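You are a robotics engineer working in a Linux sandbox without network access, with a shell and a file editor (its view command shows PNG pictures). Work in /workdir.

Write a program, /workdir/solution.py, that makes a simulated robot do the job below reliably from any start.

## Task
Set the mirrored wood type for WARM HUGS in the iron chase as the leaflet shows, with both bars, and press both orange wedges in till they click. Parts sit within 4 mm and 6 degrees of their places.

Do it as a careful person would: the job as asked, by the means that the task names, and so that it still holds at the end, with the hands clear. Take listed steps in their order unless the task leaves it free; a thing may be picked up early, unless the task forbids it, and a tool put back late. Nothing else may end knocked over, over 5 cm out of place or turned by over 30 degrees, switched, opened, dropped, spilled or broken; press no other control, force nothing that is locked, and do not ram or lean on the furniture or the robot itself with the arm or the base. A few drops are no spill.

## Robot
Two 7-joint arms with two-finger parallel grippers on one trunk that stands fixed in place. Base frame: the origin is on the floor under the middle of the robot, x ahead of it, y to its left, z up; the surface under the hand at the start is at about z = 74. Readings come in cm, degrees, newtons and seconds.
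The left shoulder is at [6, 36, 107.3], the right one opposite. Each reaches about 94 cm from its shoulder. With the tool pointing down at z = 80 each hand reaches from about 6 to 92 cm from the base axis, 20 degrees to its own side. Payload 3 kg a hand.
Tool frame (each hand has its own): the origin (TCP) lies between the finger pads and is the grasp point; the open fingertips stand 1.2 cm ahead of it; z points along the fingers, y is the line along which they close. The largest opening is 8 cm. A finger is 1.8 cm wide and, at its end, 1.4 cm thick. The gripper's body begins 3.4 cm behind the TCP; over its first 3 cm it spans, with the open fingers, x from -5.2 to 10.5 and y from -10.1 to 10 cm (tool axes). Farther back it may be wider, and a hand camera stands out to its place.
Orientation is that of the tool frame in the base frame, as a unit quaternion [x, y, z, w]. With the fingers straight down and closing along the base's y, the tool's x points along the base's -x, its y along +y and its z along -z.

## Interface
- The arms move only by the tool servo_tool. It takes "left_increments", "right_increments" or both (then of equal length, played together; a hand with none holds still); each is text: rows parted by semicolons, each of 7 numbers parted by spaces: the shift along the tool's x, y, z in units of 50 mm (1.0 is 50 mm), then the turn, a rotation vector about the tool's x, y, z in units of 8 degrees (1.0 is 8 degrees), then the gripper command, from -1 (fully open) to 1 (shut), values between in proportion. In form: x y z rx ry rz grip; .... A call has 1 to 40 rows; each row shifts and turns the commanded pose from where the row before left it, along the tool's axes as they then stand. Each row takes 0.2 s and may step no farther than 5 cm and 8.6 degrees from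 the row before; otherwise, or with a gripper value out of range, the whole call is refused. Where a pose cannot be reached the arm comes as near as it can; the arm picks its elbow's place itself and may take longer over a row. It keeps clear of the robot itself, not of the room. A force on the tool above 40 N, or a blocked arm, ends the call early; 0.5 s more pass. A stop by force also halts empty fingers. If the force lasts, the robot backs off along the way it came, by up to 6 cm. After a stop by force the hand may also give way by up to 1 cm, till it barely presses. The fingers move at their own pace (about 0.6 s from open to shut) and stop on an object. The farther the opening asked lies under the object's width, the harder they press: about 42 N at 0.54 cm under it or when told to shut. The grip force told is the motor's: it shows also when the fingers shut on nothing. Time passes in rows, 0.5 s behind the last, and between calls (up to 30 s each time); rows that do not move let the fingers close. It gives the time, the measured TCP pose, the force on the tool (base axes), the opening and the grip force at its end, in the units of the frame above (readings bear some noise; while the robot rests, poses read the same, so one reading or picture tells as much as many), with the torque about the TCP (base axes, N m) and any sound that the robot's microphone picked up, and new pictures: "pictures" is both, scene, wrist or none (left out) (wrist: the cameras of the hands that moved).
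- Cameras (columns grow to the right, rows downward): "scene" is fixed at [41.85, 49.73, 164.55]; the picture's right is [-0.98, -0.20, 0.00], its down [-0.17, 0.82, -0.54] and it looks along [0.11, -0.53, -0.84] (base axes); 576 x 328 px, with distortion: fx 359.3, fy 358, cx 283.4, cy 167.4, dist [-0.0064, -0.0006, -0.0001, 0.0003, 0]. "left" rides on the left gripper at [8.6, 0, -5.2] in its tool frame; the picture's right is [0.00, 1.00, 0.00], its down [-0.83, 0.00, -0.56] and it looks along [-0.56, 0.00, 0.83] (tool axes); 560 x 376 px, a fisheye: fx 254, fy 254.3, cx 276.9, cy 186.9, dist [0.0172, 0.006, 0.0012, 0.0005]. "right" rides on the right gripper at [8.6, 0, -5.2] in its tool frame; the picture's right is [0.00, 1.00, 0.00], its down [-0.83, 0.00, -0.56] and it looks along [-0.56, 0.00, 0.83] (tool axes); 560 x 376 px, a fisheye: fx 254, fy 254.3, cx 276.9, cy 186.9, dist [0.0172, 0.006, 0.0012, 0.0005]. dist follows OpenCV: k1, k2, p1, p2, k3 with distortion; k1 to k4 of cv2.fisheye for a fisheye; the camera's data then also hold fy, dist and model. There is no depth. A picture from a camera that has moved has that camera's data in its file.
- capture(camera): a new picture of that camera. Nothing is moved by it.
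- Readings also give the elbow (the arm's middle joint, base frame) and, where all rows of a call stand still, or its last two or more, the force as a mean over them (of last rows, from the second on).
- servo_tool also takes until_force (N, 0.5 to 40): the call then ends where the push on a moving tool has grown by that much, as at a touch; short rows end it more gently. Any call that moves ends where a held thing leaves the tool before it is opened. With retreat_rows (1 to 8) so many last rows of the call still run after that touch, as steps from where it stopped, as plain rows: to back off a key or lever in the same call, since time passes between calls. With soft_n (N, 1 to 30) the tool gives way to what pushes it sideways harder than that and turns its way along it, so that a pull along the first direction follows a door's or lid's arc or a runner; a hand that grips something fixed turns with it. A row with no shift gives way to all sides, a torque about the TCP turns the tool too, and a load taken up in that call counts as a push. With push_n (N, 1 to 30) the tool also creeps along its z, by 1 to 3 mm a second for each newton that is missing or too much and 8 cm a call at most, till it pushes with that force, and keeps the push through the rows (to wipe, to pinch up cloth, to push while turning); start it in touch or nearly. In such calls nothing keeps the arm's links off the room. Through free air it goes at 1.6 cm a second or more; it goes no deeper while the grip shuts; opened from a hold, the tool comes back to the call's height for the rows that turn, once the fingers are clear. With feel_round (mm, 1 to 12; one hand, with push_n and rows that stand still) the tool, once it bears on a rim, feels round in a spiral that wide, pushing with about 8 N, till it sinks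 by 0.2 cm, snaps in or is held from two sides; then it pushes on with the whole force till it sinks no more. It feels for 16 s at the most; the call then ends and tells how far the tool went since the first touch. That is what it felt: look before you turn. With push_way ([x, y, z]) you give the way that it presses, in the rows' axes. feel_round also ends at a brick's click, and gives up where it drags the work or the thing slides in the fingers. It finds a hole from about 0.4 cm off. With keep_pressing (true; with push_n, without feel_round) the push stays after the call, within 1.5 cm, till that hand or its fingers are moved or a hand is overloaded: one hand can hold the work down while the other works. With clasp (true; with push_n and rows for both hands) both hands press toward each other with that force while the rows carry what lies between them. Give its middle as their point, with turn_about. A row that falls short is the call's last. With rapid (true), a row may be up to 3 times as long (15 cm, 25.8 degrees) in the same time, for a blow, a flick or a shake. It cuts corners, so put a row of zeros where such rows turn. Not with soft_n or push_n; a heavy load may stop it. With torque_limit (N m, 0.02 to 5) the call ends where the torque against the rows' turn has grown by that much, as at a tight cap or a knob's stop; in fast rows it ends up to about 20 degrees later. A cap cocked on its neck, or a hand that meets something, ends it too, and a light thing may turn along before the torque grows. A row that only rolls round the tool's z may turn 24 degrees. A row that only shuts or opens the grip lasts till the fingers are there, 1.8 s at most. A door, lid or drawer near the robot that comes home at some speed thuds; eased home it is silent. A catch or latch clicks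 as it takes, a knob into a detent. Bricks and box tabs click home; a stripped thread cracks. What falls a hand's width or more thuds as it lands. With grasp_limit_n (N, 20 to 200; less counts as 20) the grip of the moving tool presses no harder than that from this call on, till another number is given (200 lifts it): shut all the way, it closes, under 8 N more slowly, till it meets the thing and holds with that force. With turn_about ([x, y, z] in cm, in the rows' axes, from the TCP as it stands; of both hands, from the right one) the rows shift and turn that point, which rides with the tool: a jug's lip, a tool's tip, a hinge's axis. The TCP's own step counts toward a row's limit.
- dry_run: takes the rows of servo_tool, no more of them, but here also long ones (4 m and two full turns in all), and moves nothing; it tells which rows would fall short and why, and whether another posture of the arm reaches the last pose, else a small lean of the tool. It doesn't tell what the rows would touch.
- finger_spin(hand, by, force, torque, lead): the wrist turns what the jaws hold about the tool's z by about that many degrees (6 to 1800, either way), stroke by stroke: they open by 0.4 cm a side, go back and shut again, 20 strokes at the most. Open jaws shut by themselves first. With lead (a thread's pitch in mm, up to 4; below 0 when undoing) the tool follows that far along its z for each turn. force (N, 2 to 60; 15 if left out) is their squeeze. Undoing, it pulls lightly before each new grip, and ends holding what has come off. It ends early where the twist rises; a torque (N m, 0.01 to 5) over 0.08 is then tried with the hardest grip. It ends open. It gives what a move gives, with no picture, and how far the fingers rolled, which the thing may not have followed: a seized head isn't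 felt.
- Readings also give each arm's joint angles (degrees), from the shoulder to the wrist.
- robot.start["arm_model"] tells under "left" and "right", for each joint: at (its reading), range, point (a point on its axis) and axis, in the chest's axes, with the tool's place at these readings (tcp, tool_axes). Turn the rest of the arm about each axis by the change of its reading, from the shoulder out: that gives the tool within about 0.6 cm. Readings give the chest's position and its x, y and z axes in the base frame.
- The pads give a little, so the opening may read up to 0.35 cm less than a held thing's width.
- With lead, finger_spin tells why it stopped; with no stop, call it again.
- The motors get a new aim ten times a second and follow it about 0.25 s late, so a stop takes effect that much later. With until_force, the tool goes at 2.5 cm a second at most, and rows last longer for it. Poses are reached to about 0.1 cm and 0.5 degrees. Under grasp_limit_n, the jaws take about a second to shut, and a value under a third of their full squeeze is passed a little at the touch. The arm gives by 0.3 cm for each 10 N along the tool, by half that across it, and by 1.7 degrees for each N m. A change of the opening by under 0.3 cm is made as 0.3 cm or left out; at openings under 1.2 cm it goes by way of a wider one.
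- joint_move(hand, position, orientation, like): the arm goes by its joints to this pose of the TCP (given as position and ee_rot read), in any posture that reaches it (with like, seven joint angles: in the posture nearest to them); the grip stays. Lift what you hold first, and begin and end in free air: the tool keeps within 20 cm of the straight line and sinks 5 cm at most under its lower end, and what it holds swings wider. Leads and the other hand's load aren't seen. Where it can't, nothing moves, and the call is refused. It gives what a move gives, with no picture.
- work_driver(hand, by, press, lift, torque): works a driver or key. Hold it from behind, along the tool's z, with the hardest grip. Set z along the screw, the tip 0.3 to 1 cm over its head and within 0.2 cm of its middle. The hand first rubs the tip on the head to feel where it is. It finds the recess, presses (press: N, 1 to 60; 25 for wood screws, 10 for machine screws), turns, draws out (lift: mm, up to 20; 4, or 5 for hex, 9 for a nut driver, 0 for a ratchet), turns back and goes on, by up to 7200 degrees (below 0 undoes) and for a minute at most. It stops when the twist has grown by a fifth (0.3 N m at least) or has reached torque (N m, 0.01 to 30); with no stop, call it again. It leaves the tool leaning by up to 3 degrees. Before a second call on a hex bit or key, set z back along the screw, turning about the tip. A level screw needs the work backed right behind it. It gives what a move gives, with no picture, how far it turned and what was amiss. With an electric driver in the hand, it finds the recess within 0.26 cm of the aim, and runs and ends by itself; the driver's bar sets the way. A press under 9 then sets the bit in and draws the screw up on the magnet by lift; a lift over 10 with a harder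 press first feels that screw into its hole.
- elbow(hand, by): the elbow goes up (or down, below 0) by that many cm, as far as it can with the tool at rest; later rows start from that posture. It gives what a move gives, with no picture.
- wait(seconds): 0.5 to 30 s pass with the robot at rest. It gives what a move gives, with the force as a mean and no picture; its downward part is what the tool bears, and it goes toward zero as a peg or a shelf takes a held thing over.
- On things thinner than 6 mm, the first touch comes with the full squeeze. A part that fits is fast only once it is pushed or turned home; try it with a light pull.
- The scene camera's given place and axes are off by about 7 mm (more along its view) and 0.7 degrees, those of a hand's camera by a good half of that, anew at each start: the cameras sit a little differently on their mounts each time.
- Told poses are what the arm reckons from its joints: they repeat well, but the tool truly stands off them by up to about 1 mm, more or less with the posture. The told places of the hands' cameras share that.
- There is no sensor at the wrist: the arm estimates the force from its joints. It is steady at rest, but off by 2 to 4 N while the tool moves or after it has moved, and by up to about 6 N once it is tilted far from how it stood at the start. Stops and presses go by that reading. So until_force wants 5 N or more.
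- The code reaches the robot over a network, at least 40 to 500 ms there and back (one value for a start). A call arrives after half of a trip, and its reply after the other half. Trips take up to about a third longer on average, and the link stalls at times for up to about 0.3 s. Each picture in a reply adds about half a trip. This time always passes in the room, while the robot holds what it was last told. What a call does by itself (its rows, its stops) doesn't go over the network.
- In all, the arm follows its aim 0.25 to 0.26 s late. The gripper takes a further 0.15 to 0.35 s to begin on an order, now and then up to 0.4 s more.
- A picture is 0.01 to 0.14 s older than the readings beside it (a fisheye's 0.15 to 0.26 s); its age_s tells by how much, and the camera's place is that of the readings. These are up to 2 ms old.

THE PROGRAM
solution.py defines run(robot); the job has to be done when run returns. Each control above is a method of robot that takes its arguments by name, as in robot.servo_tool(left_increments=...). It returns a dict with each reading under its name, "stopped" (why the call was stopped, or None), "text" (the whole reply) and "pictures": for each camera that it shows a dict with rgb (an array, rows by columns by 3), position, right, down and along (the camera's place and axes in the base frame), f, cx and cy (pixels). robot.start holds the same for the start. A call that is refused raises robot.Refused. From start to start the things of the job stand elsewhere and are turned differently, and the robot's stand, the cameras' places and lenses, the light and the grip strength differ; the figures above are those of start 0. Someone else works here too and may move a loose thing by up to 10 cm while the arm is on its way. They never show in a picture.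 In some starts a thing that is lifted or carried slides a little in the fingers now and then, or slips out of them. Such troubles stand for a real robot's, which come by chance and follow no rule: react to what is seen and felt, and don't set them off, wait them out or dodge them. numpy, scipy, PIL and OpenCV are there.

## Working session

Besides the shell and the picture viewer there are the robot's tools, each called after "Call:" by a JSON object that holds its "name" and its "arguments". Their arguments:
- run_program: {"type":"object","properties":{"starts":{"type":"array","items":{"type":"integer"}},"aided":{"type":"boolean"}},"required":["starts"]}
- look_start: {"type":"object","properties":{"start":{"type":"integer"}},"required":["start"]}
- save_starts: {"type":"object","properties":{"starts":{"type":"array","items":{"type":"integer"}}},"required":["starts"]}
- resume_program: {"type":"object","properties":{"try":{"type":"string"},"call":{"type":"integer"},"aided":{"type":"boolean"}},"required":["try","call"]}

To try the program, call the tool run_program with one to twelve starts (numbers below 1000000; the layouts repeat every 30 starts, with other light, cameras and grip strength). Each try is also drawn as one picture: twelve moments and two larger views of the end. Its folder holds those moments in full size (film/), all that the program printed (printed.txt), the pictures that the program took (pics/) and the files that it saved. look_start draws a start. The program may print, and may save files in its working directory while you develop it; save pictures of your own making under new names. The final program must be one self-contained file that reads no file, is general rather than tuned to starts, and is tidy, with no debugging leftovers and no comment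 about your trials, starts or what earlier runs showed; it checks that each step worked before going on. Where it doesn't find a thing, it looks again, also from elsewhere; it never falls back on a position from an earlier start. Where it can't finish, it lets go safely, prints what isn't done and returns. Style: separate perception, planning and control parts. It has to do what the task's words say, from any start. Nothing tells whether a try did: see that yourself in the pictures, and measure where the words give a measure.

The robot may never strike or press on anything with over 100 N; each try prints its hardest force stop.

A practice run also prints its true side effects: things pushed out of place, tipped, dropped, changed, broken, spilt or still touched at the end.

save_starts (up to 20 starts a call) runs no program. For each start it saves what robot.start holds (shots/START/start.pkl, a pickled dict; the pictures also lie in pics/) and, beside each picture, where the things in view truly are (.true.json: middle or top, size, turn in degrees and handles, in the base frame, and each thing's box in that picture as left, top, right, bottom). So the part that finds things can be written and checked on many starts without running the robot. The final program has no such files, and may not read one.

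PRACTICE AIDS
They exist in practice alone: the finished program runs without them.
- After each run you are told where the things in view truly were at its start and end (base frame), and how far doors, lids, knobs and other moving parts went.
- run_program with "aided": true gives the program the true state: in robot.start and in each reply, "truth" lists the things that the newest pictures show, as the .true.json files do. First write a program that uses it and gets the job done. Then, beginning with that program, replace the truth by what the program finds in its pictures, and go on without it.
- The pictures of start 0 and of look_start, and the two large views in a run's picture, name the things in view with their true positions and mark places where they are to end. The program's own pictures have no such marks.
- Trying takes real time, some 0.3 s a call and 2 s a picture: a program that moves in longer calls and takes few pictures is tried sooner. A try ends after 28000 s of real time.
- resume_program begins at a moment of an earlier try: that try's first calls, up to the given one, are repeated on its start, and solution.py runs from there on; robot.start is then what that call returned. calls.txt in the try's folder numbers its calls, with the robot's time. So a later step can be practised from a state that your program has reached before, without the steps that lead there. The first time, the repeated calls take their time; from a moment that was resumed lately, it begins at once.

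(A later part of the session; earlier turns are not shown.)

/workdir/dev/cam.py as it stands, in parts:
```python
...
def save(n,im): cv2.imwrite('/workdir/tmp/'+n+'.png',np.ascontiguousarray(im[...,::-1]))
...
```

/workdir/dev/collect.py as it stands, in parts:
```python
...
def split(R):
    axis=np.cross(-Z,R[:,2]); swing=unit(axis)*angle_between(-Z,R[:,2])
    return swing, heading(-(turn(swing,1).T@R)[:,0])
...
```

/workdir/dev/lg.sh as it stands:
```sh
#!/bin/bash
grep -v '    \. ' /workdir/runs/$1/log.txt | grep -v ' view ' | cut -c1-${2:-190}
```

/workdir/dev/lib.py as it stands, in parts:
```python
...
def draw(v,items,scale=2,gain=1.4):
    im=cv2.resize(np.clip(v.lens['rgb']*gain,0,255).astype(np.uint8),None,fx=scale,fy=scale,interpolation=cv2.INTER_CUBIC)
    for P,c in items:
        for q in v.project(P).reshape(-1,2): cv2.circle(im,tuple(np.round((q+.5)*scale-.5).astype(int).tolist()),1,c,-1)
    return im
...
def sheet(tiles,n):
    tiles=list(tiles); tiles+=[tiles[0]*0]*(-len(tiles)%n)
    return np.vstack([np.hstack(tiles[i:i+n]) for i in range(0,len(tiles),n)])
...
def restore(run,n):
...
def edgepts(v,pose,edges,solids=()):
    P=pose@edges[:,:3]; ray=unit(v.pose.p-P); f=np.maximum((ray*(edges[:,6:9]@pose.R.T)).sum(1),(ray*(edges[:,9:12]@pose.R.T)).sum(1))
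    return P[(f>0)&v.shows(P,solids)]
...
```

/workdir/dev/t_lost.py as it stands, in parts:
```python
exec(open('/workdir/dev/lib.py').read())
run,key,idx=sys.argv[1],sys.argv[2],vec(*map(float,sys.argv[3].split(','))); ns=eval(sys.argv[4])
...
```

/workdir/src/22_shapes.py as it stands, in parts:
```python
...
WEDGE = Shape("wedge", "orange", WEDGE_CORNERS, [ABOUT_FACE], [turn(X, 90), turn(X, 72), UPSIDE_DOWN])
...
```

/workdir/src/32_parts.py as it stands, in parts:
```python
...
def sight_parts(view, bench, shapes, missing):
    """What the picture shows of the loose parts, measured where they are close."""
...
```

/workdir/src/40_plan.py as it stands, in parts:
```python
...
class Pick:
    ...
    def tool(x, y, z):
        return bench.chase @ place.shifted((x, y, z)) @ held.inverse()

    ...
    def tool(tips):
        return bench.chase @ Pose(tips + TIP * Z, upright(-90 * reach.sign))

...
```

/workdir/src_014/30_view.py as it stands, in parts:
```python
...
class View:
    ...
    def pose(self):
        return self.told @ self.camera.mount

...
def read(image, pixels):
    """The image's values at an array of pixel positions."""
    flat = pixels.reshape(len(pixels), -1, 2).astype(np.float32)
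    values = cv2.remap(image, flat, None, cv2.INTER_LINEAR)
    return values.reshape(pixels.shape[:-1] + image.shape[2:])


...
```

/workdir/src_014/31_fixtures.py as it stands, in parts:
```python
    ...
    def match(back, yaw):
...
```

```bash
cd /workdir; for s in 0 7; do dev/lg.sh 016_start$s 150 | grep -E 'SET (left|right) wedge|PRESSED'; echo; done; dev/lg.sh 016_start11 150 | awk '/PICK left wedge .* set/{f=1} f{print}' | grep -E 'wedge' | head -44; for s in 0 2 11 16 22 29 1 7; do echo -n "$s: unwinds $(grep -c UNWIND runs/016_start$s/log.txt) maxJ3 "; grep -o 'J [-0-9]*/[-0-9]*/[-0-9]* E [-0-9]*/[-0-9]*' runs/016_start$s/log.txt | tr '/' ' ' | awk '{a=$4<0?-$4:$4; if(a>m)m=a; e=$6<0?-$6:$6; if(e>E)E=e; if(!z||$7<z)z=$7} END{print m, "elbow y", E, "z", z}'; done; grep -h UNWIND runs/016_start29/log.txt | head -3 | cut -c1-140
```

```text
 699.8 SET left wedge 0.73 [ 0.06 -0.05 -0.  ] [ 0.08 -0.14  0.52] vs truth [ 0.13 -0.06 -0.04] yaw -0.4 tilt 0/0
 774.3 SET right wedge 0.72 [ 0.1  -0.04  0.04] [ 0.52 -4.34  0.72] vs truth [ 0.22 -0.    0.01] yaw -0.1 tilt 4/0
 776.8 SET left wedge 0.65 [-0.29 -0.19  1.06] [ 2.71 11.31  0.54] vs truth [-0.21 -0.1   1.  ] yaw -0.4 tilt 12/0
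 776.8 SET right wedge 0.68 [-0.06  0.05 -0.02] [ 0.1  -0.12  0.97] vs truth [ 0.06  0.04 -0.06] yaw 0.3 tilt 0/0
 792.3 SET right wedge 0.64 [-0.07  0.06 -0.02] [ 0.09 -0.15  1.37] vs truth [ 0.04  0.01 -0.08] yaw 0.7 tilt 0/0
 792.3 SET left wedge 0.64 [-0.3  -0.14  0.99] [ 0.4  10.85  0.03] vs truth [-0.23 -0.09  0.91] yaw -0.7 tilt 11/0
 809.0 SET right wedge 0.66 [-0.09  0.06 -0.02] [ 0.08 -0.14 -0.19] vs truth [ 0.03  0.05 -0.09] yaw -0.8 tilt 0/0
 809.0 SET left wedge 0.66 [-0.32 -0.16  1.13] [ 0.91 11.11  0.33] vs truth [-0.25 -0.08  1.05] yaw -0.4 tilt 11/0
 835.7 SET right wedge 0.68 [-0.08  0.06 -0.02] [ 0.08 -0.15  1.35] vs truth [ 0.06  0.05 -0.08] yaw 0.6 tilt 0/0
 835.7 SET left wedge 0.65 [-0.3  -0.13  1.01] [ 0.19 10.95  0.2 ] vs truth [-0.2  -0.04  0.93] yaw -0.5 tilt 11/0
 851.2 SET right wedge 0.67 [-0.07  0.04 -0.02] [ 0.08 -0.13  1.5 ] vs truth [ 0.04  0.04 -0.09] yaw 0.8 tilt 0/0
 851.2 SET left wedge 0.63 [-0.09  0.    0.06] [-0.38  3.52  0.44] vs truth [-0.03  0.1  -0.02] yaw -0.3 tilt 4/0
 868.2 PRESSED left wedge [-3.4 -3.5 14.3] [ 0.02 -0.05  0.01] ['snap']
 887.5 PRESSED right wedge [-1.9 -2.3 12.9] [0.04 0.01 0.05] ['snap', 'snap']
 895.6 SET right wedge 0.67 [-0.11  0.03 -0.02] [ 0.06 -0.14  0.95] vs truth [0.07 0.05 0.01] yaw 0.3 tilt 0/0
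 895.6 SET left wedge 0.65 [-0.32 -0.21  1.13] [ 0.41 11.3   0.18] vs truth [-0.19 -0.1   1.14] yaw -0.5 tilt 11/0

 649.4 SET left wedge 0.71 [0.06 0.02 0.03] [-0.04 -2.91 -0.5 ] vs truth [ 0.12  0.06 -0.12] yaw -0.9 tilt 3/0
 717.3 SET right wedge 0.67 [ 0.08 -0.05 -0.01] [ 0.09 -0.05  0.35] vs truth [ 0.09 -0.1  -0.16] yaw 0.0 tilt 0/0
 719.8 SET left wedge 0.65 [-0.07 -0.01  0.  ] [ 0.09 -0.07 -0.3 ] vs truth [-0.03  0.04 -0.19] yaw -0.4 tilt 0/0
 719.8 SET right wedge 0.75 [-0.07 -0.   -0.01] [ 0.09 -0.07  0.39] vs truth [-0.01 -0.05 -0.19] yaw 0.3 tilt 0/0
 738.2 PRESSED left wedge [-9.7  2.3 21. ] [ 0.02 -0.07  0.09] ['snap']
 761.3 PRESSED right wedge [-8.4  6.8 16.8] [0.05 0.01 0.11] ['snap', 'snap']
 770.5 SET left wedge 0.66 [-0.37 -0.18  0.58] [ 3.28 12.41 -0.03] vs truth [-0.27 -0.15  0.48] yaw -0.6 tilt 13/0
 770.5 SET right wedge 0.74 [-0.1   0.03 -0.01] [ 0.1  -0.08  0.53] vs truth [ 0.01 -0.03 -0.1 ] yaw 0.4 tilt 0/0

 732.3 PICK left wedge left set [57.81 12.91 77.12] ([-0. -0.  0.] -0.28) 0.00
 740.9 HOLD left wedge 0.70 [ 0.11 -0.04 -0.06] [ 0.06 -0.35 -0.02] vs truth [-0.02 -0.01  0.05] yaw 0.2 tilt 1/0
 747.3 HOLD left wedge 0.69 [-0.04  0.   -0.01] [-0.    0.07 -0.01] vs truth [-0.01  0.06  0.05] yaw 0.2 tilt 1/0
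 753.7 HOLD left wedge 0.71 [ 0.04  0.03 -0.01] [-0.01 -0.07 -0.02] vs truth [0.03 0.05 0.04] yaw 0.2 tilt 1/0
 760.2 HOLD left wedge 0.70 [ 0.02 -0.03 -0.03] [ 0.01 -0.11  0.01] vs truth [-0.1   0.01  0.07] yaw 0.2 tilt 1/0
 766.3 HOLD left wedge 0.69 [-0.01  0.   -0.01] [-0.09  0.08  0.07] vs truth [-0.06  0.06  0.12] yaw 0.2 tilt 1/0
 772.2 HOLD left wedge 0.70 [ 0.01 -0.01  0.01] [-0.05  0.35  0.04] vs truth [-0.07  0.05  0.03] yaw 0.1 tilt 1/0
 778.6 HOLD left wedge 0.69 [0.01 0.01 0.  ] [-0.03 -0.06  0.01] vs truth [-0.02 -0.03  0.09] yaw 0.1 tilt 0/0
 783.1 SETBACK left wedge the left wedge does not go in
 783.9 HOLD left wedge 0.66 [-0.   -0.02 -0.03] [ 0.06  0.04 -0.05] vs truth [-0.    0.02  0.04] yaw 0.2 tilt 0/0
 794.6 SIGHT left wedge 0.76 15.16 [59.8  13.03 75.57] -90.42 0.00 vs truth [-0.    0.03 -0.03] yaw -0.4 tilt 0/0 [0.76, 0.76, 0.63, 0.63, 0.58]
 794.6 PICK left wedge left set [59.8  13.03 77.12] ([-0. -0.  0.] -0.42) 0.00
 804.2 HOLD left wedge 0.67 [ 0.02 -0.02 -0.09] [ 0.09  0.03 -0.05] vs truth [-0.03  0.09  0.08] yaw -0.0 tilt 1/0
 812.4 SET left wedge 0.74 [ 0.01 -0.13  0.1 ] [-1.94 -2.36 -0.92] vs truth [ 0.11 -0.06 -0.06] yaw -1.8 tilt 3/0
 816.0 SIGHT right wedge 0.81 15.31 [46.65  3.96 74.67] 79.51 72.00 vs truth [ 0.05 -0.04 -0.03] yaw 0.5 tilt 72/72 [0.81, 0.79, 0.66, 0.64, 0.64]
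 816.0 PICK right wedge left move [46.35  4.01 75.62] ([ -3.28 -17.7    0.  ] -10.49) 50.00
 823.7 HOLD right wedge 0.86 [-0.04  0.02 -0.1 ] [ 0.   -1.21  0.05] vs truth [0.04 0.05 0.02] yaw 0.5 tilt 71/72
 834.7 SIGHT right wedge 0.77 15.39 [53.75  8.99 75.27] 90.22 72.00 vs truth [ 0.05 -0.01 -0.03] yaw 0.2 tilt 72/72 [0.77, 0.64, 0.64, 0.63, 0.63]
 834.7 PICK right wedge left tip [54.34  8.99 76.43] ([-0.12 32.    0.  ] 0.22) 0.00
 842.7 HOLD right wedge 0.82 [ 0.06 -0.02 -0.07] [-0.08  0.83  0.05] vs truth [ 0.   -0.    0.06] yaw 0.1 tilt 73/72
 854.7 SIGHT right wedge 0.84 15.31 [57.66 12.93 75.58] 90.10 0.00 vs truth [ 0.06  0.03 -0.02] yaw 0.1 tilt 0/0 [0.84, 0.84, 0.68, 0.68, 0.6]
 854.7 PICK right wedge left set [57.66 12.93 77.13] ([-0. -0.  0.] 0.10) 0.00
 863.6 HOLD right wedge 0.70 [ 0.01 -0.06 -0.03] [ 0.09  0.02 -0.02] vs truth [ 0.02  0.04 -0.01] yaw 0.0 tilt 0/0
 872.1 SET right wedge 0.69 [-0.16  0.06  0.27] [ 1.55 -1.58  0.71] vs truth [-0.05  0.    0.15] yaw 0.8 tilt 2/0
 872.1 SETBACK right wedge the right wedge is not at its place yet
 876.5 SIGHT right wedge 0.76 15.23 [65.44  8.98 76.43] 90.27 0.63 vs truth [-0.16  0.08  0.33] yaw 0.3 tilt 1/0 [0.76, 0.76, 0.5, 0.5, 0.37]
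 876.5 PICK right wedge left set [65.42  8.97 77.98] ([ 0.31 -0.54  0.  ] 0.27) 0.00
 885.3 HOLD right wedge 0.71 [-0.1  -0.05  0.24] [ 0.16  0.38 -0.15] vs truth [-0.06  0.03  0.1 ] yaw 0.3 tilt 0/1
 891.0 HOLD right wedge 0.72 [-0.06 -0.02 -0.02] [ 0.14  0.27 -0.09] vs truth [-0.02  0.07  0.1 ] yaw 0.4 tilt 1/1
 899.4 SET right wedge 0.66 [ 0.07  0.1  -0.01] [ 0.13 -0.02 -0.56] vs truth [ 0.14  0.05 -0.12] yaw 0.5 tilt 0/0
 901.9 SET left wedge 0.53 [-0.06 -0.07  0.01] [ 0.13 -0.05 -0.52] vs truth [ 0.02  0.08 -0.15] yaw -1.4 tilt 0/0
 901.9 SET right wedge 0.64 [-0.05  0.03 -0.01] [ 0.13 -0.05  0.4 ] vs truth [ 0.05 -0.02 -0.15] yaw 1.5 tilt 0/0
 907.1 SIGHT left wedge 0.76 15.62 [65.64 17.16 76.05] -89.89 2.71 vs truth [ 0.04 -0.04 -0.05] yaw -0.9 tilt 3/0 [0.76, 0.76, 0.5, 0.5, 0.47]
 910.9 SET right wedge 0.61 [-0.06  0.02 -0.01] [ 0.12 -0.07  0.07] vs truth [ 0.01 -0.   -0.16] yaw 1.1 tilt 0/0
 910.9 SET left wedge 0.51 [-0.07 -0.04  0.  ] [ 0.13 -0.07 -0.23] vs truth [-0.01  0.14 -0.16] yaw -1.2 tilt 0/0
 916.0 SIGHT left wedge 0.70 15.38 [65.6  17.17 75.94] 91.26 0.00 vs truth [-0.   -0.03 -0.16] yaw 0.3 tilt 0/0 [0.7, 0.7, 0.49, 0.47, 0.47]
 919.9 SET right wedge 0.63 [-0.05  0.02 -0.02] [ 0.12 -0.09  0.01] vs truth [ 0.02 -0.01 -0.15] yaw 1.2 tilt 0/0
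 919.9 SET left wedge 0.47 [-0.06 -0.42  0.  ] [ 0.12 -0.09 -0.77] vs truth [-0.02 -0.26 -0.15] yaw -1.5 tilt 0/0
 925.0 SIGHT left wedge 0.78 15.90 [65.6  17.22 76.04] -89.87 2.57 vs truth [ 0.    0.02 -0.06] yaw -0.9 tilt 3/0 [0.78, 0.78, 0.5, 0.49, 0.43]
 928.8 SET right wedge 0.60 [-0.05  0.02 -0.02] [ 0.12 -0.12 -0.72] vs truth [ 0.04 -0.01 -0.17] yaw 0.4 tilt 0/0
 928.8 SET left wedge 0.54 [-0.08 -0.05 -0.  ] [ 0.12 -0.13  0.36] vs truth [-0.    0.12 -0.17] yaw -0.5 tilt 0/0
 934.0 SIGHT left wedge 0.77 15.54 [65.64 17.16 76.02] 90.16 2.67 vs truth [ 0.04 -0.04 -0.08] yaw -0.8 tilt 3/0 [0.77, 0.77, 0.55, 0.55, 0.43]
 937.9 SET right wedge 0.62 [-0.06  0.03 -0.02] [ 0.12 -0.14  0.56] vs truth [ 0.03 -0.01 -0.17] yaw 1.7 tilt 0/0
 937.9 SET left wedge 0.64 [-0.35 -0.2   0.55] [-0.51 12.11  0.45] vs truth [-0.27 -0.04  0.39] yaw -0.3 tilt 12/0
0: unwinds 11 maxJ3 140 elbow y 53 z 117
2: unwinds 11 maxJ3 140 elbow y 57 z 113
11: unwinds 5 maxJ3 49 elbow y 47 z 111
16: unwinds 7 maxJ3 133 elbow y 52 z 115
22: unwinds 7 maxJ3 56 elbow y 57 z 109
29: unwinds 7 maxJ3 55 elbow y 55 z 115
1: unwinds 9 maxJ3 139 elbow y 60 z 114
7: unwinds 6 maxJ3 140 elbow y 45 z 117
 183.5    . l [ 40.  42. 100.] [-0.01  0.    0.06] 0.3 F [ 1.   0.3 -0.7] w 7.99 J -9/-31/0 E 34/138 UNWIND   
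 428.9    . r [ 40. -42. 100.] [-0.01  0.   -0.02] 0.0 F [-0.6 -0.2  2.4] w 7.99 J -9/-31/0 E -34/138 UNWIND   
 488.9    . r [ 40. -42. 100.] [ 0.04 -0.02  0.  ] 0.2 F [-0.2 -0.5  1.5] w 7.99 J -9/-31/0 E -34/138 UNWIND   
```

```bash
cd /workdir && python - <<'EOF'
import re
for s in (1,22,7):
    L=[l for l in open(f'runs/016_start{s}/log.txt') if ' J ' in l]
    R=[]
    for l in L:
        m=re.match(r' *([\d.]+) +\. (\w) \[([^\]]*)\].* J (-?\d+)/(-?\d+)/(-?\d+) E (-?\d+)/(\d+) ?(UNWIND)?',l)
        R.append((m[1],m[2],[round(float(x)) for x in m[3].split()],*map(int,m.groups()[3:8]),m[9] or ''))
    print('start',s); last={}
    n=0
    for r in R:
        p=last.get(r[1]); last[r[1]]=r
        if p and (abs(r[5]-p[5])>25 or (abs(r[6])>52 and r[6]!=p[6])) and n<16: print('  ',p[2:8],'->',r); n+=1
EOF
awk '$1>735 && $1<784' runs/016_start11/log.txt | grep -E ' 8 |chase' | cut -c1-100;  awk '$1>803 && $1<813' runs/016_start11/log.txt | grep -E ' 8 |chase' | cut -c1-100; grep calibrated runs/016_start11/log.txt
```

```text
start 1
   ([55, 8, 85], 40, 21, -13, 25, 133) -> ('30.5', 'l', [53, 8, 87], 3, 20, 27, 31, 134, '')
   ([55, 8, 85], 44, 32, -2, -19, 129) -> ('61.5', 'r', [53, 8, 87], 15, 35, 30, -25, 128, '')
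   ([40, 42, 100], -17, -31, 7, 32, 138) -> ('89.1', 'l', [41, 20, 93], -8, -16, 35, 30, 139, '')
   ([40, 42, 100], -37, -34, 28, 25, 137) -> ('242.1', 'l', [40, 42, 100], -9, -31, 0, 34, 138, 'UNWIND')
   ([43, -2, 81], -7, 30, 45, -32, 131) -> ('566.2', 'r', [40, -42, 100], -128, 59, 119, -60, 126, '')
   ([40, -42, 100], -128, 59, 119, -60, 126) -> ('572.3', 'r', [40, -42, 100], -9, -31, 0, -34, 138, 'UNWIND')
   ([45, -2, 81], 5, 47, 31, -29, 123) -> ('587.9', 'r', [45, 4, 79], 91, 40, -46, -11, 127, '')
   ([45, 4, 81], 98, 39, -51, -11, 128) -> ('597.1', 'r', [40, -42, 100], 53, -60, -60, -60, 126, '')
   ([40, -42, 100], 53, -60, -60, -60, 126) -> ('600.4', 'r', [40, -42, 100], -9, -31, 0, -34, 138, 'UNWIND')
   ([50, 7, 82], -22, 38, 52, 38, 129) -> ('614.6', 'l', [40, 42, 100], -142, 44, 131, 51, 133, '')
   ([40, 42, 100], -142, 44, 131, 51, 133) -> ('619.5', 'l', [40, 42, 100], -9, -30, 0, 34, 138, 'UNWIND')
   ([40, -42, 100], -9, -31, 0, -34, 138) -> ('622.1', 'r', [42, -4, 93], 5, 1, 35, -30, 138, '')
   ([42, -4, 93], 5, 1, 35, -30, 138) -> ('625.5', 'r', [40, -42, 100], -9, -31, 0, -34, 138, '')
   ([40, 42, 100], -21, -31, 11, 30, 138) -> ('650.5', 'l', [42, 14, 89], -14, -1, 45, 31, 139, '')
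   ([42, 14, 89], -14, -1, 45, 31, 139) -> ('654.6', 'l', [40, 42, 100], -21, -32, 11, 30, 138, '')
   ([40, 42, 100], -54, -42, 45, 18, 134) -> ('674.0', 'l', [40, 42, 100], -9, -31, 0, 34, 138, 'UNWIND')
start 22
   ([65, 7, 85], 29, 31, -5, 24, 129) -> ('35.2', 'l', [64, 8, 87], 0, 34, 27, 31, 129, '')
   ([62, 6, 85], 40, 36, -3, -19, 127) -> ('69.4', 'r', [60, 6, 87], 14, 40, 27, -25, 126, '')
   ([40, 42, 100], -23, -31, 13, 30, 138) -> ('101.0', 'l', [52, 20, 93], -20, 2, 39, 33, 138, '')
   ([40, 42, 100], -39, -35, 30, 24, 137) -> ('188.8', 'l', [40, 42, 100], -9, -31, 0, 34, 138, 'UNWIND')
   ([77, 34, 81], 0, 44, -1, 36, 124) -> ('323.4', 'l', [78, 34, 82], -20, 52, 29, 42, 120, '')
   ([73, 8, 85], 21, 46, 1, 25, 123) -> ('467.9', 'l', [50, 18, 82], -9, 18, 28, 34, 135, '')
   ([40, 42, 100], -40, -36, 32, 24, 136) -> ('585.4', 'l', [40, 42, 100], -9, -31, 0, 34, 138, 'UNWIND')
   ([40, -42, 100], 18, -35, -30, -44, 137) -> ('647.3', 'r', [40, -42, 100], -9, -31, 0, -34, 138, 'UNWIND')
   ([66, -6, 81], 21, 42, 5, -25, 125) -> ('696.9', 'r', [69, 1, 81], 6, 58, 33, -28, 118, '')
   ([57, -8, 81], 23, 57, -1, -23, 117) -> ('813.5', 'r', [57, -2, 79], 75, 45, -38, -11, 125, '')
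   ([57, -2, 81], 77, 42, -39, -11, 126) -> ('823.2', 'r', [40, -42, 100], 47, -53, -56, -57, 129, '')
   ([40, -42, 100], 47, -53, -56, -57, 129) -> ('825.8', 'r', [40, -42, 100], -9, -31, 0, -34, 138, 'UNWIND')
   ([65, 38, 81], -9, 64, 15, 39, 113) -> ('920.7', 'l', [63, 32, 79], 29, 38, -30, 27, 127, '')
   ([63, 32, 81], 29, 35, -30, 28, 129) -> ('929.4', 'l', [64, 32, 82], -19, 30, 23, 40, 130, '')
start 7
   ([55, 8, 85], 38, 21, -11, 25, 133) -> ('30.1', 'l', [54, 8, 87], 1, 20, 28, 31, 134, '')
   ([55, 8, 85], 46, 32, -4, -19, 129) -> ('61.2', 'r', [53, 8, 87], 16, 34, 28, -25, 129, '')
   ([40, 42, 100], -17, -31, 8, 32, 138) -> ('89.3', 'l', [42, 20, 93], -10, -14, 36, 30, 139, '')
   ([40, 42, 100], -35, -34, 26, 26, 137) -> ('219.4', 'l', [40, 42, 100], -9, -31, 0, 34, 138, 'UNWIND')
   ([42, 8, 81], 9, 17, 24, 29, 135) -> ('507.1', 'l', [59, 1, 81], 37, 37, -3, 20, 127, '')
   ([49, -14, 81], 30, 40, -11, -23, 125) -> ('614.1', 'r', [47, -8, 79], 86, 38, -39, -11, 127, '')
   ([47, -8, 81], 89, 35, -42, -12, 129) -> ('622.8', 'r', [40, -42, 100], 129, 40, -138, -20, 135, '')
   ([40, -42, 100], 129, 40, -138, -20, 135) -> ('628.0', 'r', [40, -42, 100], -9, -31, 0, -34, 138, 'UNWIND')
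   ([45, 6, 81], 0, 45, 32, 31, 124) -> ('681.9', 'l', [47, 8, 79], 99, 55, -66, 7, 122, '')
   ([47, 8, 81], 97, 43, -61, 10, 127) -> ('691.8', 'l', [40, 42, 100], 131, 38, -140, 21, 135, '')
   ([40, 42, 100], 131, 38, -140, 21, 135) -> ('697.0', 'l', [40, 42, 100], -9, -31, 0, 34, 138, 'UNWIND')
 735.8    . l [57.81 12.91 77.12] [ 0.03 -0.01 -0.  ] 0.3 F [0.7 0.2 1.7] w 5.40 J 38/34/-13 E 22/12
 740.9 chase [ 0.02 -0.01  0.03] 0.27 0.87
 744.3    . l [65.69 17.34 78.07] [0.04 0.04 0.65] 0.3 F [ 0.  -1.2  0.7] w 3.51 J 32/39/-15 E 23/12
 747.3 chase [ 0.06 -0.04  0.01] 0.04 0.84
 750.8    . l [65.73 17.41 78.07] [0.03 0.02 0.64] 0.2 F [-1.1 -1.9  0. ] w 3.51 J 31/39/-14 E 23/12
 753.7 chase [-0.03  0.06  0.  ] 0.19 0.87
 757.2    . l [65.73 17.24 78.11] [-0.02 -0.04  0.61] 0.2 F [ 0.3 -0.5 -0.1] w 3.51 J 31/39/-14 E 23
 760.2 chase [-0.01 -0.02 -0.01] 0.13 0.86
 763.3    . l [65.74 17.52 78.06] [-0.06 -0.    0.65] 0.3 F [-0.2  1.   0.3] w 3.51 J 31/39/-14 E 24
 766.3 chase [ 0.   -0.02  0.01] 0.10 0.85
 769.4    . l [65.74 17.15 78.06] [-0.01  0.06  0.63] 0.3 F [ 0.  -2.9  0.1] w 3.51 J 30/39/-13 E 24
 772.2 chase [ 0.01 -0.   -0.01] 0.18 0.87
 775.6    . l [65.74 17.6  78.06] [0.04 0.01 0.66] 0.4 F [ 0.8  0.4 -0.3] w 3.51 J 30/38/-13 E 24/12
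 778.6 chase [-0.02  0.02  0.  ] 0.10 0.88
 782.0    . l [65.73 17.08 78.06] [ 0.02 -0.06  0.62] 0.1 F [-0.9 -1.2 -0.9] w 3.51 J 30/39/-13 E 24
 804.2 chase [ 0.01  0.02 -0.  ] 0.16 0.83
 807.6    . l [65.68 17.34 78.05] [0.04 0.01 0.02] 0.2 F [ 0.3 -0.4  0.2] w 3.51 J 29/39/-12 E 24/12
 812.4 chase [ 0.01 -0.08 -0.01] 0.17 0.87
  47.7 calibrated left [70.32 13.06 74.97] 0.88 [ 0.07  0.47 -0.41] [-0.   -0.14 -0.14]
  69.9 calibrated right [70.37 13.03 74.97] 0.87 [ 0.14  0.16 -0.07] [-0.24 -0.11  0.14]
```

```bash
cd /workdir && show(){ dev/lg.sh 016_start$1 165 | grep -B$3 -A$4 -m1 "SETBACK $2" | grep -v ' chase \['; echo; }; show 11 'reglet' 2 7; show 11 'S ' 1 2; show 11 'U ' 1 2; show 16 'G' 1 2; show 7 'S' 1 2; show 22 A 5 3; show 1 'left wedge' 6 8; show 7 M 1 4
```

```text
 326.9 SET reglet 0.74 [ 0.29 -0.14  0.  ] [0.17 0.02 2.56] vs truth [ 0.33  1.45 -0.7 ] yaw 2.7 tilt 0/5
 326.9 SETBACK reglet the reglet is not at its place yet
 333.4 SIGHT reglet 0.79 11.33 [71.63 10.1  75.8 ] 88.81 0.01 vs truth [-0.17 -1.4  -0.7 ] yaw -1.2 tilt 0/5 [0.79, 0.74]
 337.2 SIGHT reglet 0.80 13.70 [71.81 10.09 75.88] 89.47 5.49 vs truth [ 0.01 -1.41 -0.62] yaw -0.5 tilt 5/5 [0.8, 0.73]
 337.2 SETBACK reglet there is no way to take the reglet
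 344.0 SIGHT reglet 0.84 13.97 [72.13 11.57 75.8 ] 92.22 0.01 vs truth [ 0.33  0.07 -0.7 ] yaw 2.2 tilt 0/5 [0.84, 0.49]
 368.4 SET reglet 0.76 [0.   0.   0.01] [ 0.16 -0.03 -0.03] vs truth [ 0.06 -0.02 -0.  ] yaw 0.2 tilt 0/0
 372.2 SIGHT snowflake 0.93 15.28 [61.2  48.62 75.62] 163.91 0.01 vs truth [ 0.    0.02 -0.08] yaw -0.1 tilt 0/0 [0.93, 0.93, 0.84, 0.84, 0.84]

 448.1 SET S 0.28 [-0.06  0.27  0.01] [0.09 0.05 1.19] vs truth [-0.03  0.98 -0.09] yaw 1.3 tilt 0/0
 448.1 SETBACK S the S is not at its place yet
 452.4 SIGHT S 0.97 14.18 [69.38 15.9  76.  ] -89.79 0.00 vs truth [-0.02  0.   -0.1 ] yaw 0.2 tilt 0/0 [0.97, 0.91]

 547.7 SET U 0.34 [-0.04  0.41 -0.  ] [ 0.05  0.06 -0.15] vs truth [ 0.01  1.12 -0.09] yaw -0.0 tilt 0/0
 547.7 SETBACK U the U is not at its place yet
 552.1 SIGHT U 0.92 14.43 [69.44 10.94 76.01] -89.49 0.01 vs truth [ 0.04  0.04 -0.09] yaw 0.5 tilt 0/0 [0.92]
 558.5 SIGHT H 0.99 15.36 [67.54 45.55 75.62] -170.31 0.01 vs truth [ 0.04  0.05 -0.08] yaw -0.3 tilt 0/0 [0.99, 0.99]

 468.6 SET G 0.91 [-0.24 -0.39  0.  ] [-0.04 -0.06 -7.84] vs truth [-0.02 -0.05 -0.04] yaw 0.1 tilt 0/0
 468.6 SETBACK G the G is not at its place yet
 478.7 SIGHT G 0.97 15.69 [49.16 -1.15 76.05] -98.97 0.00 vs truth [ 0.06  0.05 -0.05] yaw -1.0 tilt 0/0 [0.97]

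 401.1 SET S 0.47 [ 0.16 -0.4   0.48] [-30.18 -11.02   7.39] vs truth [0.17 0.12 0.39] yaw 4.7 tilt 32/0
 401.1 SETBACK S the S is not at its place yet
 405.4 SIGHT S 0.93 13.96 [59.29 10.94 76.02] -89.66 0.00 vs truth [-0.01 -0.06 -0.08] yaw 0.3 tilt 0/0 [0.93, 0.88]
 408.9 SIGHT G 0.98 15.12 [64.98 24.2  75.61] -101.72 0.01 vs truth [-0.02 -0.1  -0.09] yaw 0.3 tilt 0/0 [0.98]

 246.2 SET R 0.96 [-0.02 -0.05  0.  ] [ 0.14  0.03 -1.  ] vs truth [0.16 0.04 0.05] yaw -0.9 tilt 0/0
 255.7 SIGHT A none
 263.7 SIGHT A none
 271.8 SIGHT A none
 280.5 SIGHT A none
 280.5 SETBACK A the A is not to be made out
 291.1 SIGHT A none
 300.5 SIGHT A 0.95 13.87 [84.62 35.33 75.54] -92.88 12.70 vs truth [0.22 0.13 0.14] yaw 0.1 tilt 13/13 [0.95]
 300.5 PICK A left move [84.3  35.35 76.83] ([ -1.1  -17.27   0.  ] -2.84) 56.00

 576.0 PICK left wedge right tip [44.62 -2.15 76.23] ([-0.07 50.    0.  ] 0.08) 0.00
 583.9 HOLD left wedge 0.85 [ 0.09 -0.02 -0.08] [-0.2   3.28  0.16] vs truth [ 0.   -0.01  0.13] yaw -0.0 tilt 93/90
 604.9 SIGHT left wedge 0.82 11.54 [50.33  7.24 75.3 ] -55.93 90.00 vs truth [ 0.03 -0.06  0.  ] yaw -0.9 tilt 90/90 [0.82, 0.61, 0.57, 0.57, 0.53]
 610.6 SIGHT left wedge none
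 631.2 SIGHT left wedge 0.75 7.21 [46.09  3.68 75.6 ] 84.00 180.00 vs truth [ 0.39 -0.12 -0.  ] yaw -6.0 tilt 180/0 [0.75, 0.75, 0.73, 0.72, 0.69]
 634.0 SIGHT left wedge none
 634.0 SETBACK left wedge the left wedge is not to be made out
 658.1 SIGHT left wedge 0.83 16.60 [50.33  7.3  75.31] -55.77 90.01 vs truth [ 0.03 -0.    0.01] yaw -0.8 tilt 90/90 [0.83, 0.67, 0.65, 0.59, 0.59]
 658.1 PICK left wedge left move [50.33  7.3  76.31] ([-0.   -0.01  0.  ] -145.77) 50.00
 664.8 SETBACK left wedge the fingers met something at the left wedge
 677.9 SIGHT left wedge 0.91 18.32 [45.7   3.73 75.6 ] 90.40 0.00 vs truth [ 0.   -0.07  0.  ] yaw 0.4 tilt 0/0 [0.91, 0.91, 0.62, 0.62, 0.51]
 683.7 SIGHT left wedge none
 704.1 SIGHT left wedge 0.94 16.51 [45.68  3.69 75.6 ] -89.93 0.00 vs truth [-0.02 -0.11  0.  ] yaw 0.1 tilt 0/0 [0.94, 0.94, 0.67, 0.67, 0.6]
 704.1 PICK left wedge left set [45.68  3.69 77.15] ([-0. -0.  0.] 0.07) 0.00
 718.1 HOLD left wedge 0.68 [-0.    0.03 -0.12] [-0.02 -0.34 -0.03] vs truth [0.01 0.03 0.05] yaw 0.1 tilt 0/0

 178.5 PICK M left set [55.81 37.81 77.05] ([-0.02  0.01  0.  ] 89.64) 2.62
 188.6 SETBACK M stopped in row 11 (left hand): the held thing left the tool; the commanded pose is now the measured one
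 193.2 SIGHT M 0.96 15.38 [59.54 29.09 75.61] -8.14 0.01 vs truth [ 0.04 -0.11 -0.09] yaw -0.1 tilt 0/0 [0.96]
 193.2 PICK M left set [59.54 29.09 77.06] ([-0.01  0.01  0.  ] -8.14) 0.16
 203.0 HOLD M 0.87 [ 0.    0.   -0.09] [ 0.03 -1.    0.07] vs truth [-0.08 -0.15  0.07] yaw 0.3 tilt 1/0
```

```bash
cd /workdir && awk '$1>300 && $1<327' runs/016_start11/log.txt | cut -c1-118 | sed 's/  */ /g'; awk '$1>658 && $1<668' runs/016_start1/log.txt | cut -c1-150| sed 's/  */ /g'; grep -E '^ *(604.9|610.6|634.0|658.1|677.9|683.7) view' runs/016_start1/log.txt | tr '\n' ' '
```

```text
 300.5 . l [71.3 13.85 80.21] [0.04 0.06 0.09] 0.3 F [-0.5 -0.8 -0.4] w 1.15 J -3/49/26 E 34/122 
 302.5 . l [71.3 13.85 78.66] [ 0. -0.01 -0.02] 0.4 F [-1. 1. 0.5] w 1.15 J -3/51/26 E 34/121 8 
 303.7 . l [71.3 13.85 78.66] [ 0. -0.01 -0.02] 0.4 F [-0.9 1. 0.7] w 1.63 J -3/51/26 E 34/121 
 305.4 . l [71.3 13.85 82.74] [-0.03 0. -0.04] 0.4 F [ 0.1 -0.1 -0.3] w 1.63 J -5/47/29 E 34/123 
 307.2 . l [70.34 23. 79.47] [-0.03 -0.01 0.02] 0.4 F [-0.7 -1.7 0.7] w 0.00 J -13/45/27 E 38/124 
 308.6 . l [70.34 23. 78.03] [-0.03 0.01 -0.01] 0.4 F [ 0.6 -1.3 0.5] w 0.00 J -13/47/26 E 38/123 8 
 312.6 . l [70.34 21.47 78.04] [ 0.06 -0.04 -0.04] 0.4 F [-0.6 0.2 -0.2] w 0.00 J -11/47/26 E 38/123 
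 314.2 . l [70.34 21.97 79.97] [ 0.02 0.02 -0.05] 0.4 F [-1.6 -0.3 -1.5] w 0.00 J -13/45/27 E 38/124 
 315.8 . l [68.71 13.11 79.47] [ 0.04 -0.15 0. ] 0.4 F [-2.4 -0.1 1.5] w 0.00 J -4/47/27 E 34/123 
 317.9 . l [68.71 13.11 76.47] [ 0.03 -0.07 -0.04] 0.4 F [ 0.2 -0.5 0.5] w 0.00 J -3/50/25 E 34/121 8 
 320.9 . l [69.8 13.11 76.47] [-0.16 -0.06 -0.01] 0.4 F [-6. -0.2 2.2] w 0.00 J -3/51/25 E 34/121 
 323.3 . l [69.3 13.11 79.97] [ 0.06 -0.02 -0.02] 0.4 F [ 1. -0.6 -0.2] w 0.00 J -4/47/27 E 34/123 
 326.1 . l [72.72 13.11 84.82] [ 0.07 0.05 -0.08] 0.7 F [0.5 1.1 0.4] w 7.99 J 8/43/12 E 30/124 
 326.9 . l [72.74 13.13 84.79] [ 0.04 0. -0.03] 0.4 F [0. 0.9 0.1] w 7.99 J 8/43/12 E 30/124 
 326.9 view 45 left
 326.9 chase [ 0.13 -0.02 -0.02] 0.10 0.80
 326.9 SET reglet 0.74 [ 0.29 -0.14 0. ] [0.17 0.02 2.56] vs truth [ 0.33 1.45 -0.7 ] yaw 2.7 tilt 0/5
 326.9 SETBACK reglet the reglet is not at its place yet
 658.1 . l [50.03 6.85 81.81] [0.03 0.04 0.02] 0.2 F [ 0.3 -0.5 2.8] w 7.99 J 2/26/29 E 31/132 
 658.1 view 82 left
 658.1 SIGHT left wedge 0.83 16.60 [50.33 7.3 75.31] -55.77 90.01 vs truth [ 0.03 -0. 0.01] yaw -0.8 tilt 90/90 [0.83, 0.67, 0.65, 0.59, 0.59]
 658.1 PICK left wedge left move [50.33 7.3 76.31] ([-0. -0.01 0. ] -145.77) 50.00
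 663.2 . l [50.33 7.3 78.51] [0.05 0.03 0.02] 0.3 F [-1.1 -1.3 0. ] w 5.40 J -17/40/46 E 37/127 
 664.8 . l [50.33 7.3 76.31] [ 0.06 -0.05 1.11] 0.3 F [-1.1 0.1 2.4] w 5.40 J -16/41/44 E 37/126 8 stopped in row 5 (left hand): the force on 
 664.8 SETBACK left wedge the fingers met something at the left wedge
 666.0 . l [50.34 7.31 77.42] [ 0.05 -0.06 0.01] 0.3 F [-1.4 0.5 1.9] w 5.99 J -16/41/44 E 37/126 
 667.3 . l [50.34 7.31 83. ] [-0.01 0.02 -0.05] 0.3 F [-1.7 -0.9 0.9] w 5.99 J -22/35/52 E 38/130 
 604.9 view 73 left  610.6 view 74 left  634.0 view 78 left  658.1 view 82 left  677.9 view 83 left  683.7 view 84 left 
```

```bash
cd /workdir && cat > /tmp/a.py <<'EOF'
exec(open('/workdir/dev/lib.py').read())
tiles=[]
for run,n in [('016_start1',73),('016_start1',74),('016_start1',78),('016_start1',84),('016_start11',45),('016_start11',47)]:
    v,B=restore(run,n)
    print(n,v.tool.p,[(t['centre'],t['yaw'],t['tilt']) for t in v.truth if 'wedge' in t['name']],[(s.name,s.pose.p,round(float(s.score),2),round(s.detail,1)) for s in B.sightings if s.shape is WEDGE])
    if run.endswith('t1'):
        F=sight_parts(v,B,[WEDGE],[]); print('   ',[(s.pose.p,round(float(s.score),2),round(s.detail,1)) for s in F])
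    else: F=[]
    tiles.append(draw(v,[(edgepts(v,s.pose,s.shape.edges),(0,255,0)) for s in F],1))
save('a',sheet(tiles,3))
EOF
python /tmp/a.py
```

```text
73 [45.62  3.76 82.13] [([50.3, 7.3, 75.3], -55.0, 90), ([45.7, 3.8, 75.6], 90.0, 0)] [('right wedge', array([50.33,  7.24, 75.3 ]), 0.82, 11.5), ('left wedge', array([45.75,  3.75, 75.6 ]), 0.9, 0.0)]
    []
74 [50.36  7.22 81.82] [([50.3, 7.3, 75.3], -55.0, 90), ([45.7, 3.8, 75.6], 90.0, 0)] [('left wedge', array([50.33,  7.24, 75.3 ]), 0.82, 11.5)]
    []
78 [46.12  3.69 82.11] [([50.3, 7.3, 75.3], -55.0, 90), ([45.7, 3.8, 75.6], 90.0, 0)] [('left wedge', array([46.09,  3.68, 75.6 ]), 0.75, 7.2)]
    []
84 [45.7   3.84 82.14] [([50.3, 7.3, 75.3], -55.0, 90), ([45.7, 3.8, 75.6], 90.0, 0)] [('left wedge', array([45.7 ,  3.73, 75.6 ]), 0.91, 18.3)]
    []
45 [72.78 13.13 84.76] [([60.1, 10.2, 75.3], 27.0, 90), ([46.6, 4.0, 74.7], 79.0, 72)] [('left wedge', array([46.64,  3.96, 74.67]), 0.86, 10.4), ('right wedge', array([60.41, 10.  , 75.27]), 0.91, 6.6)]
47 [71.64 10.05 85.31] [([60.1, 10.2, 75.3], 27.0, 90), ([46.6, 4.0, 74.7], 79.0, 72)] [('left wedge', array([46.64,  3.96, 74.67]), 0.86, 10.4), ('right wedge', array([60.17, 10.26, 75.27]), 0.89, 8.2)]
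```

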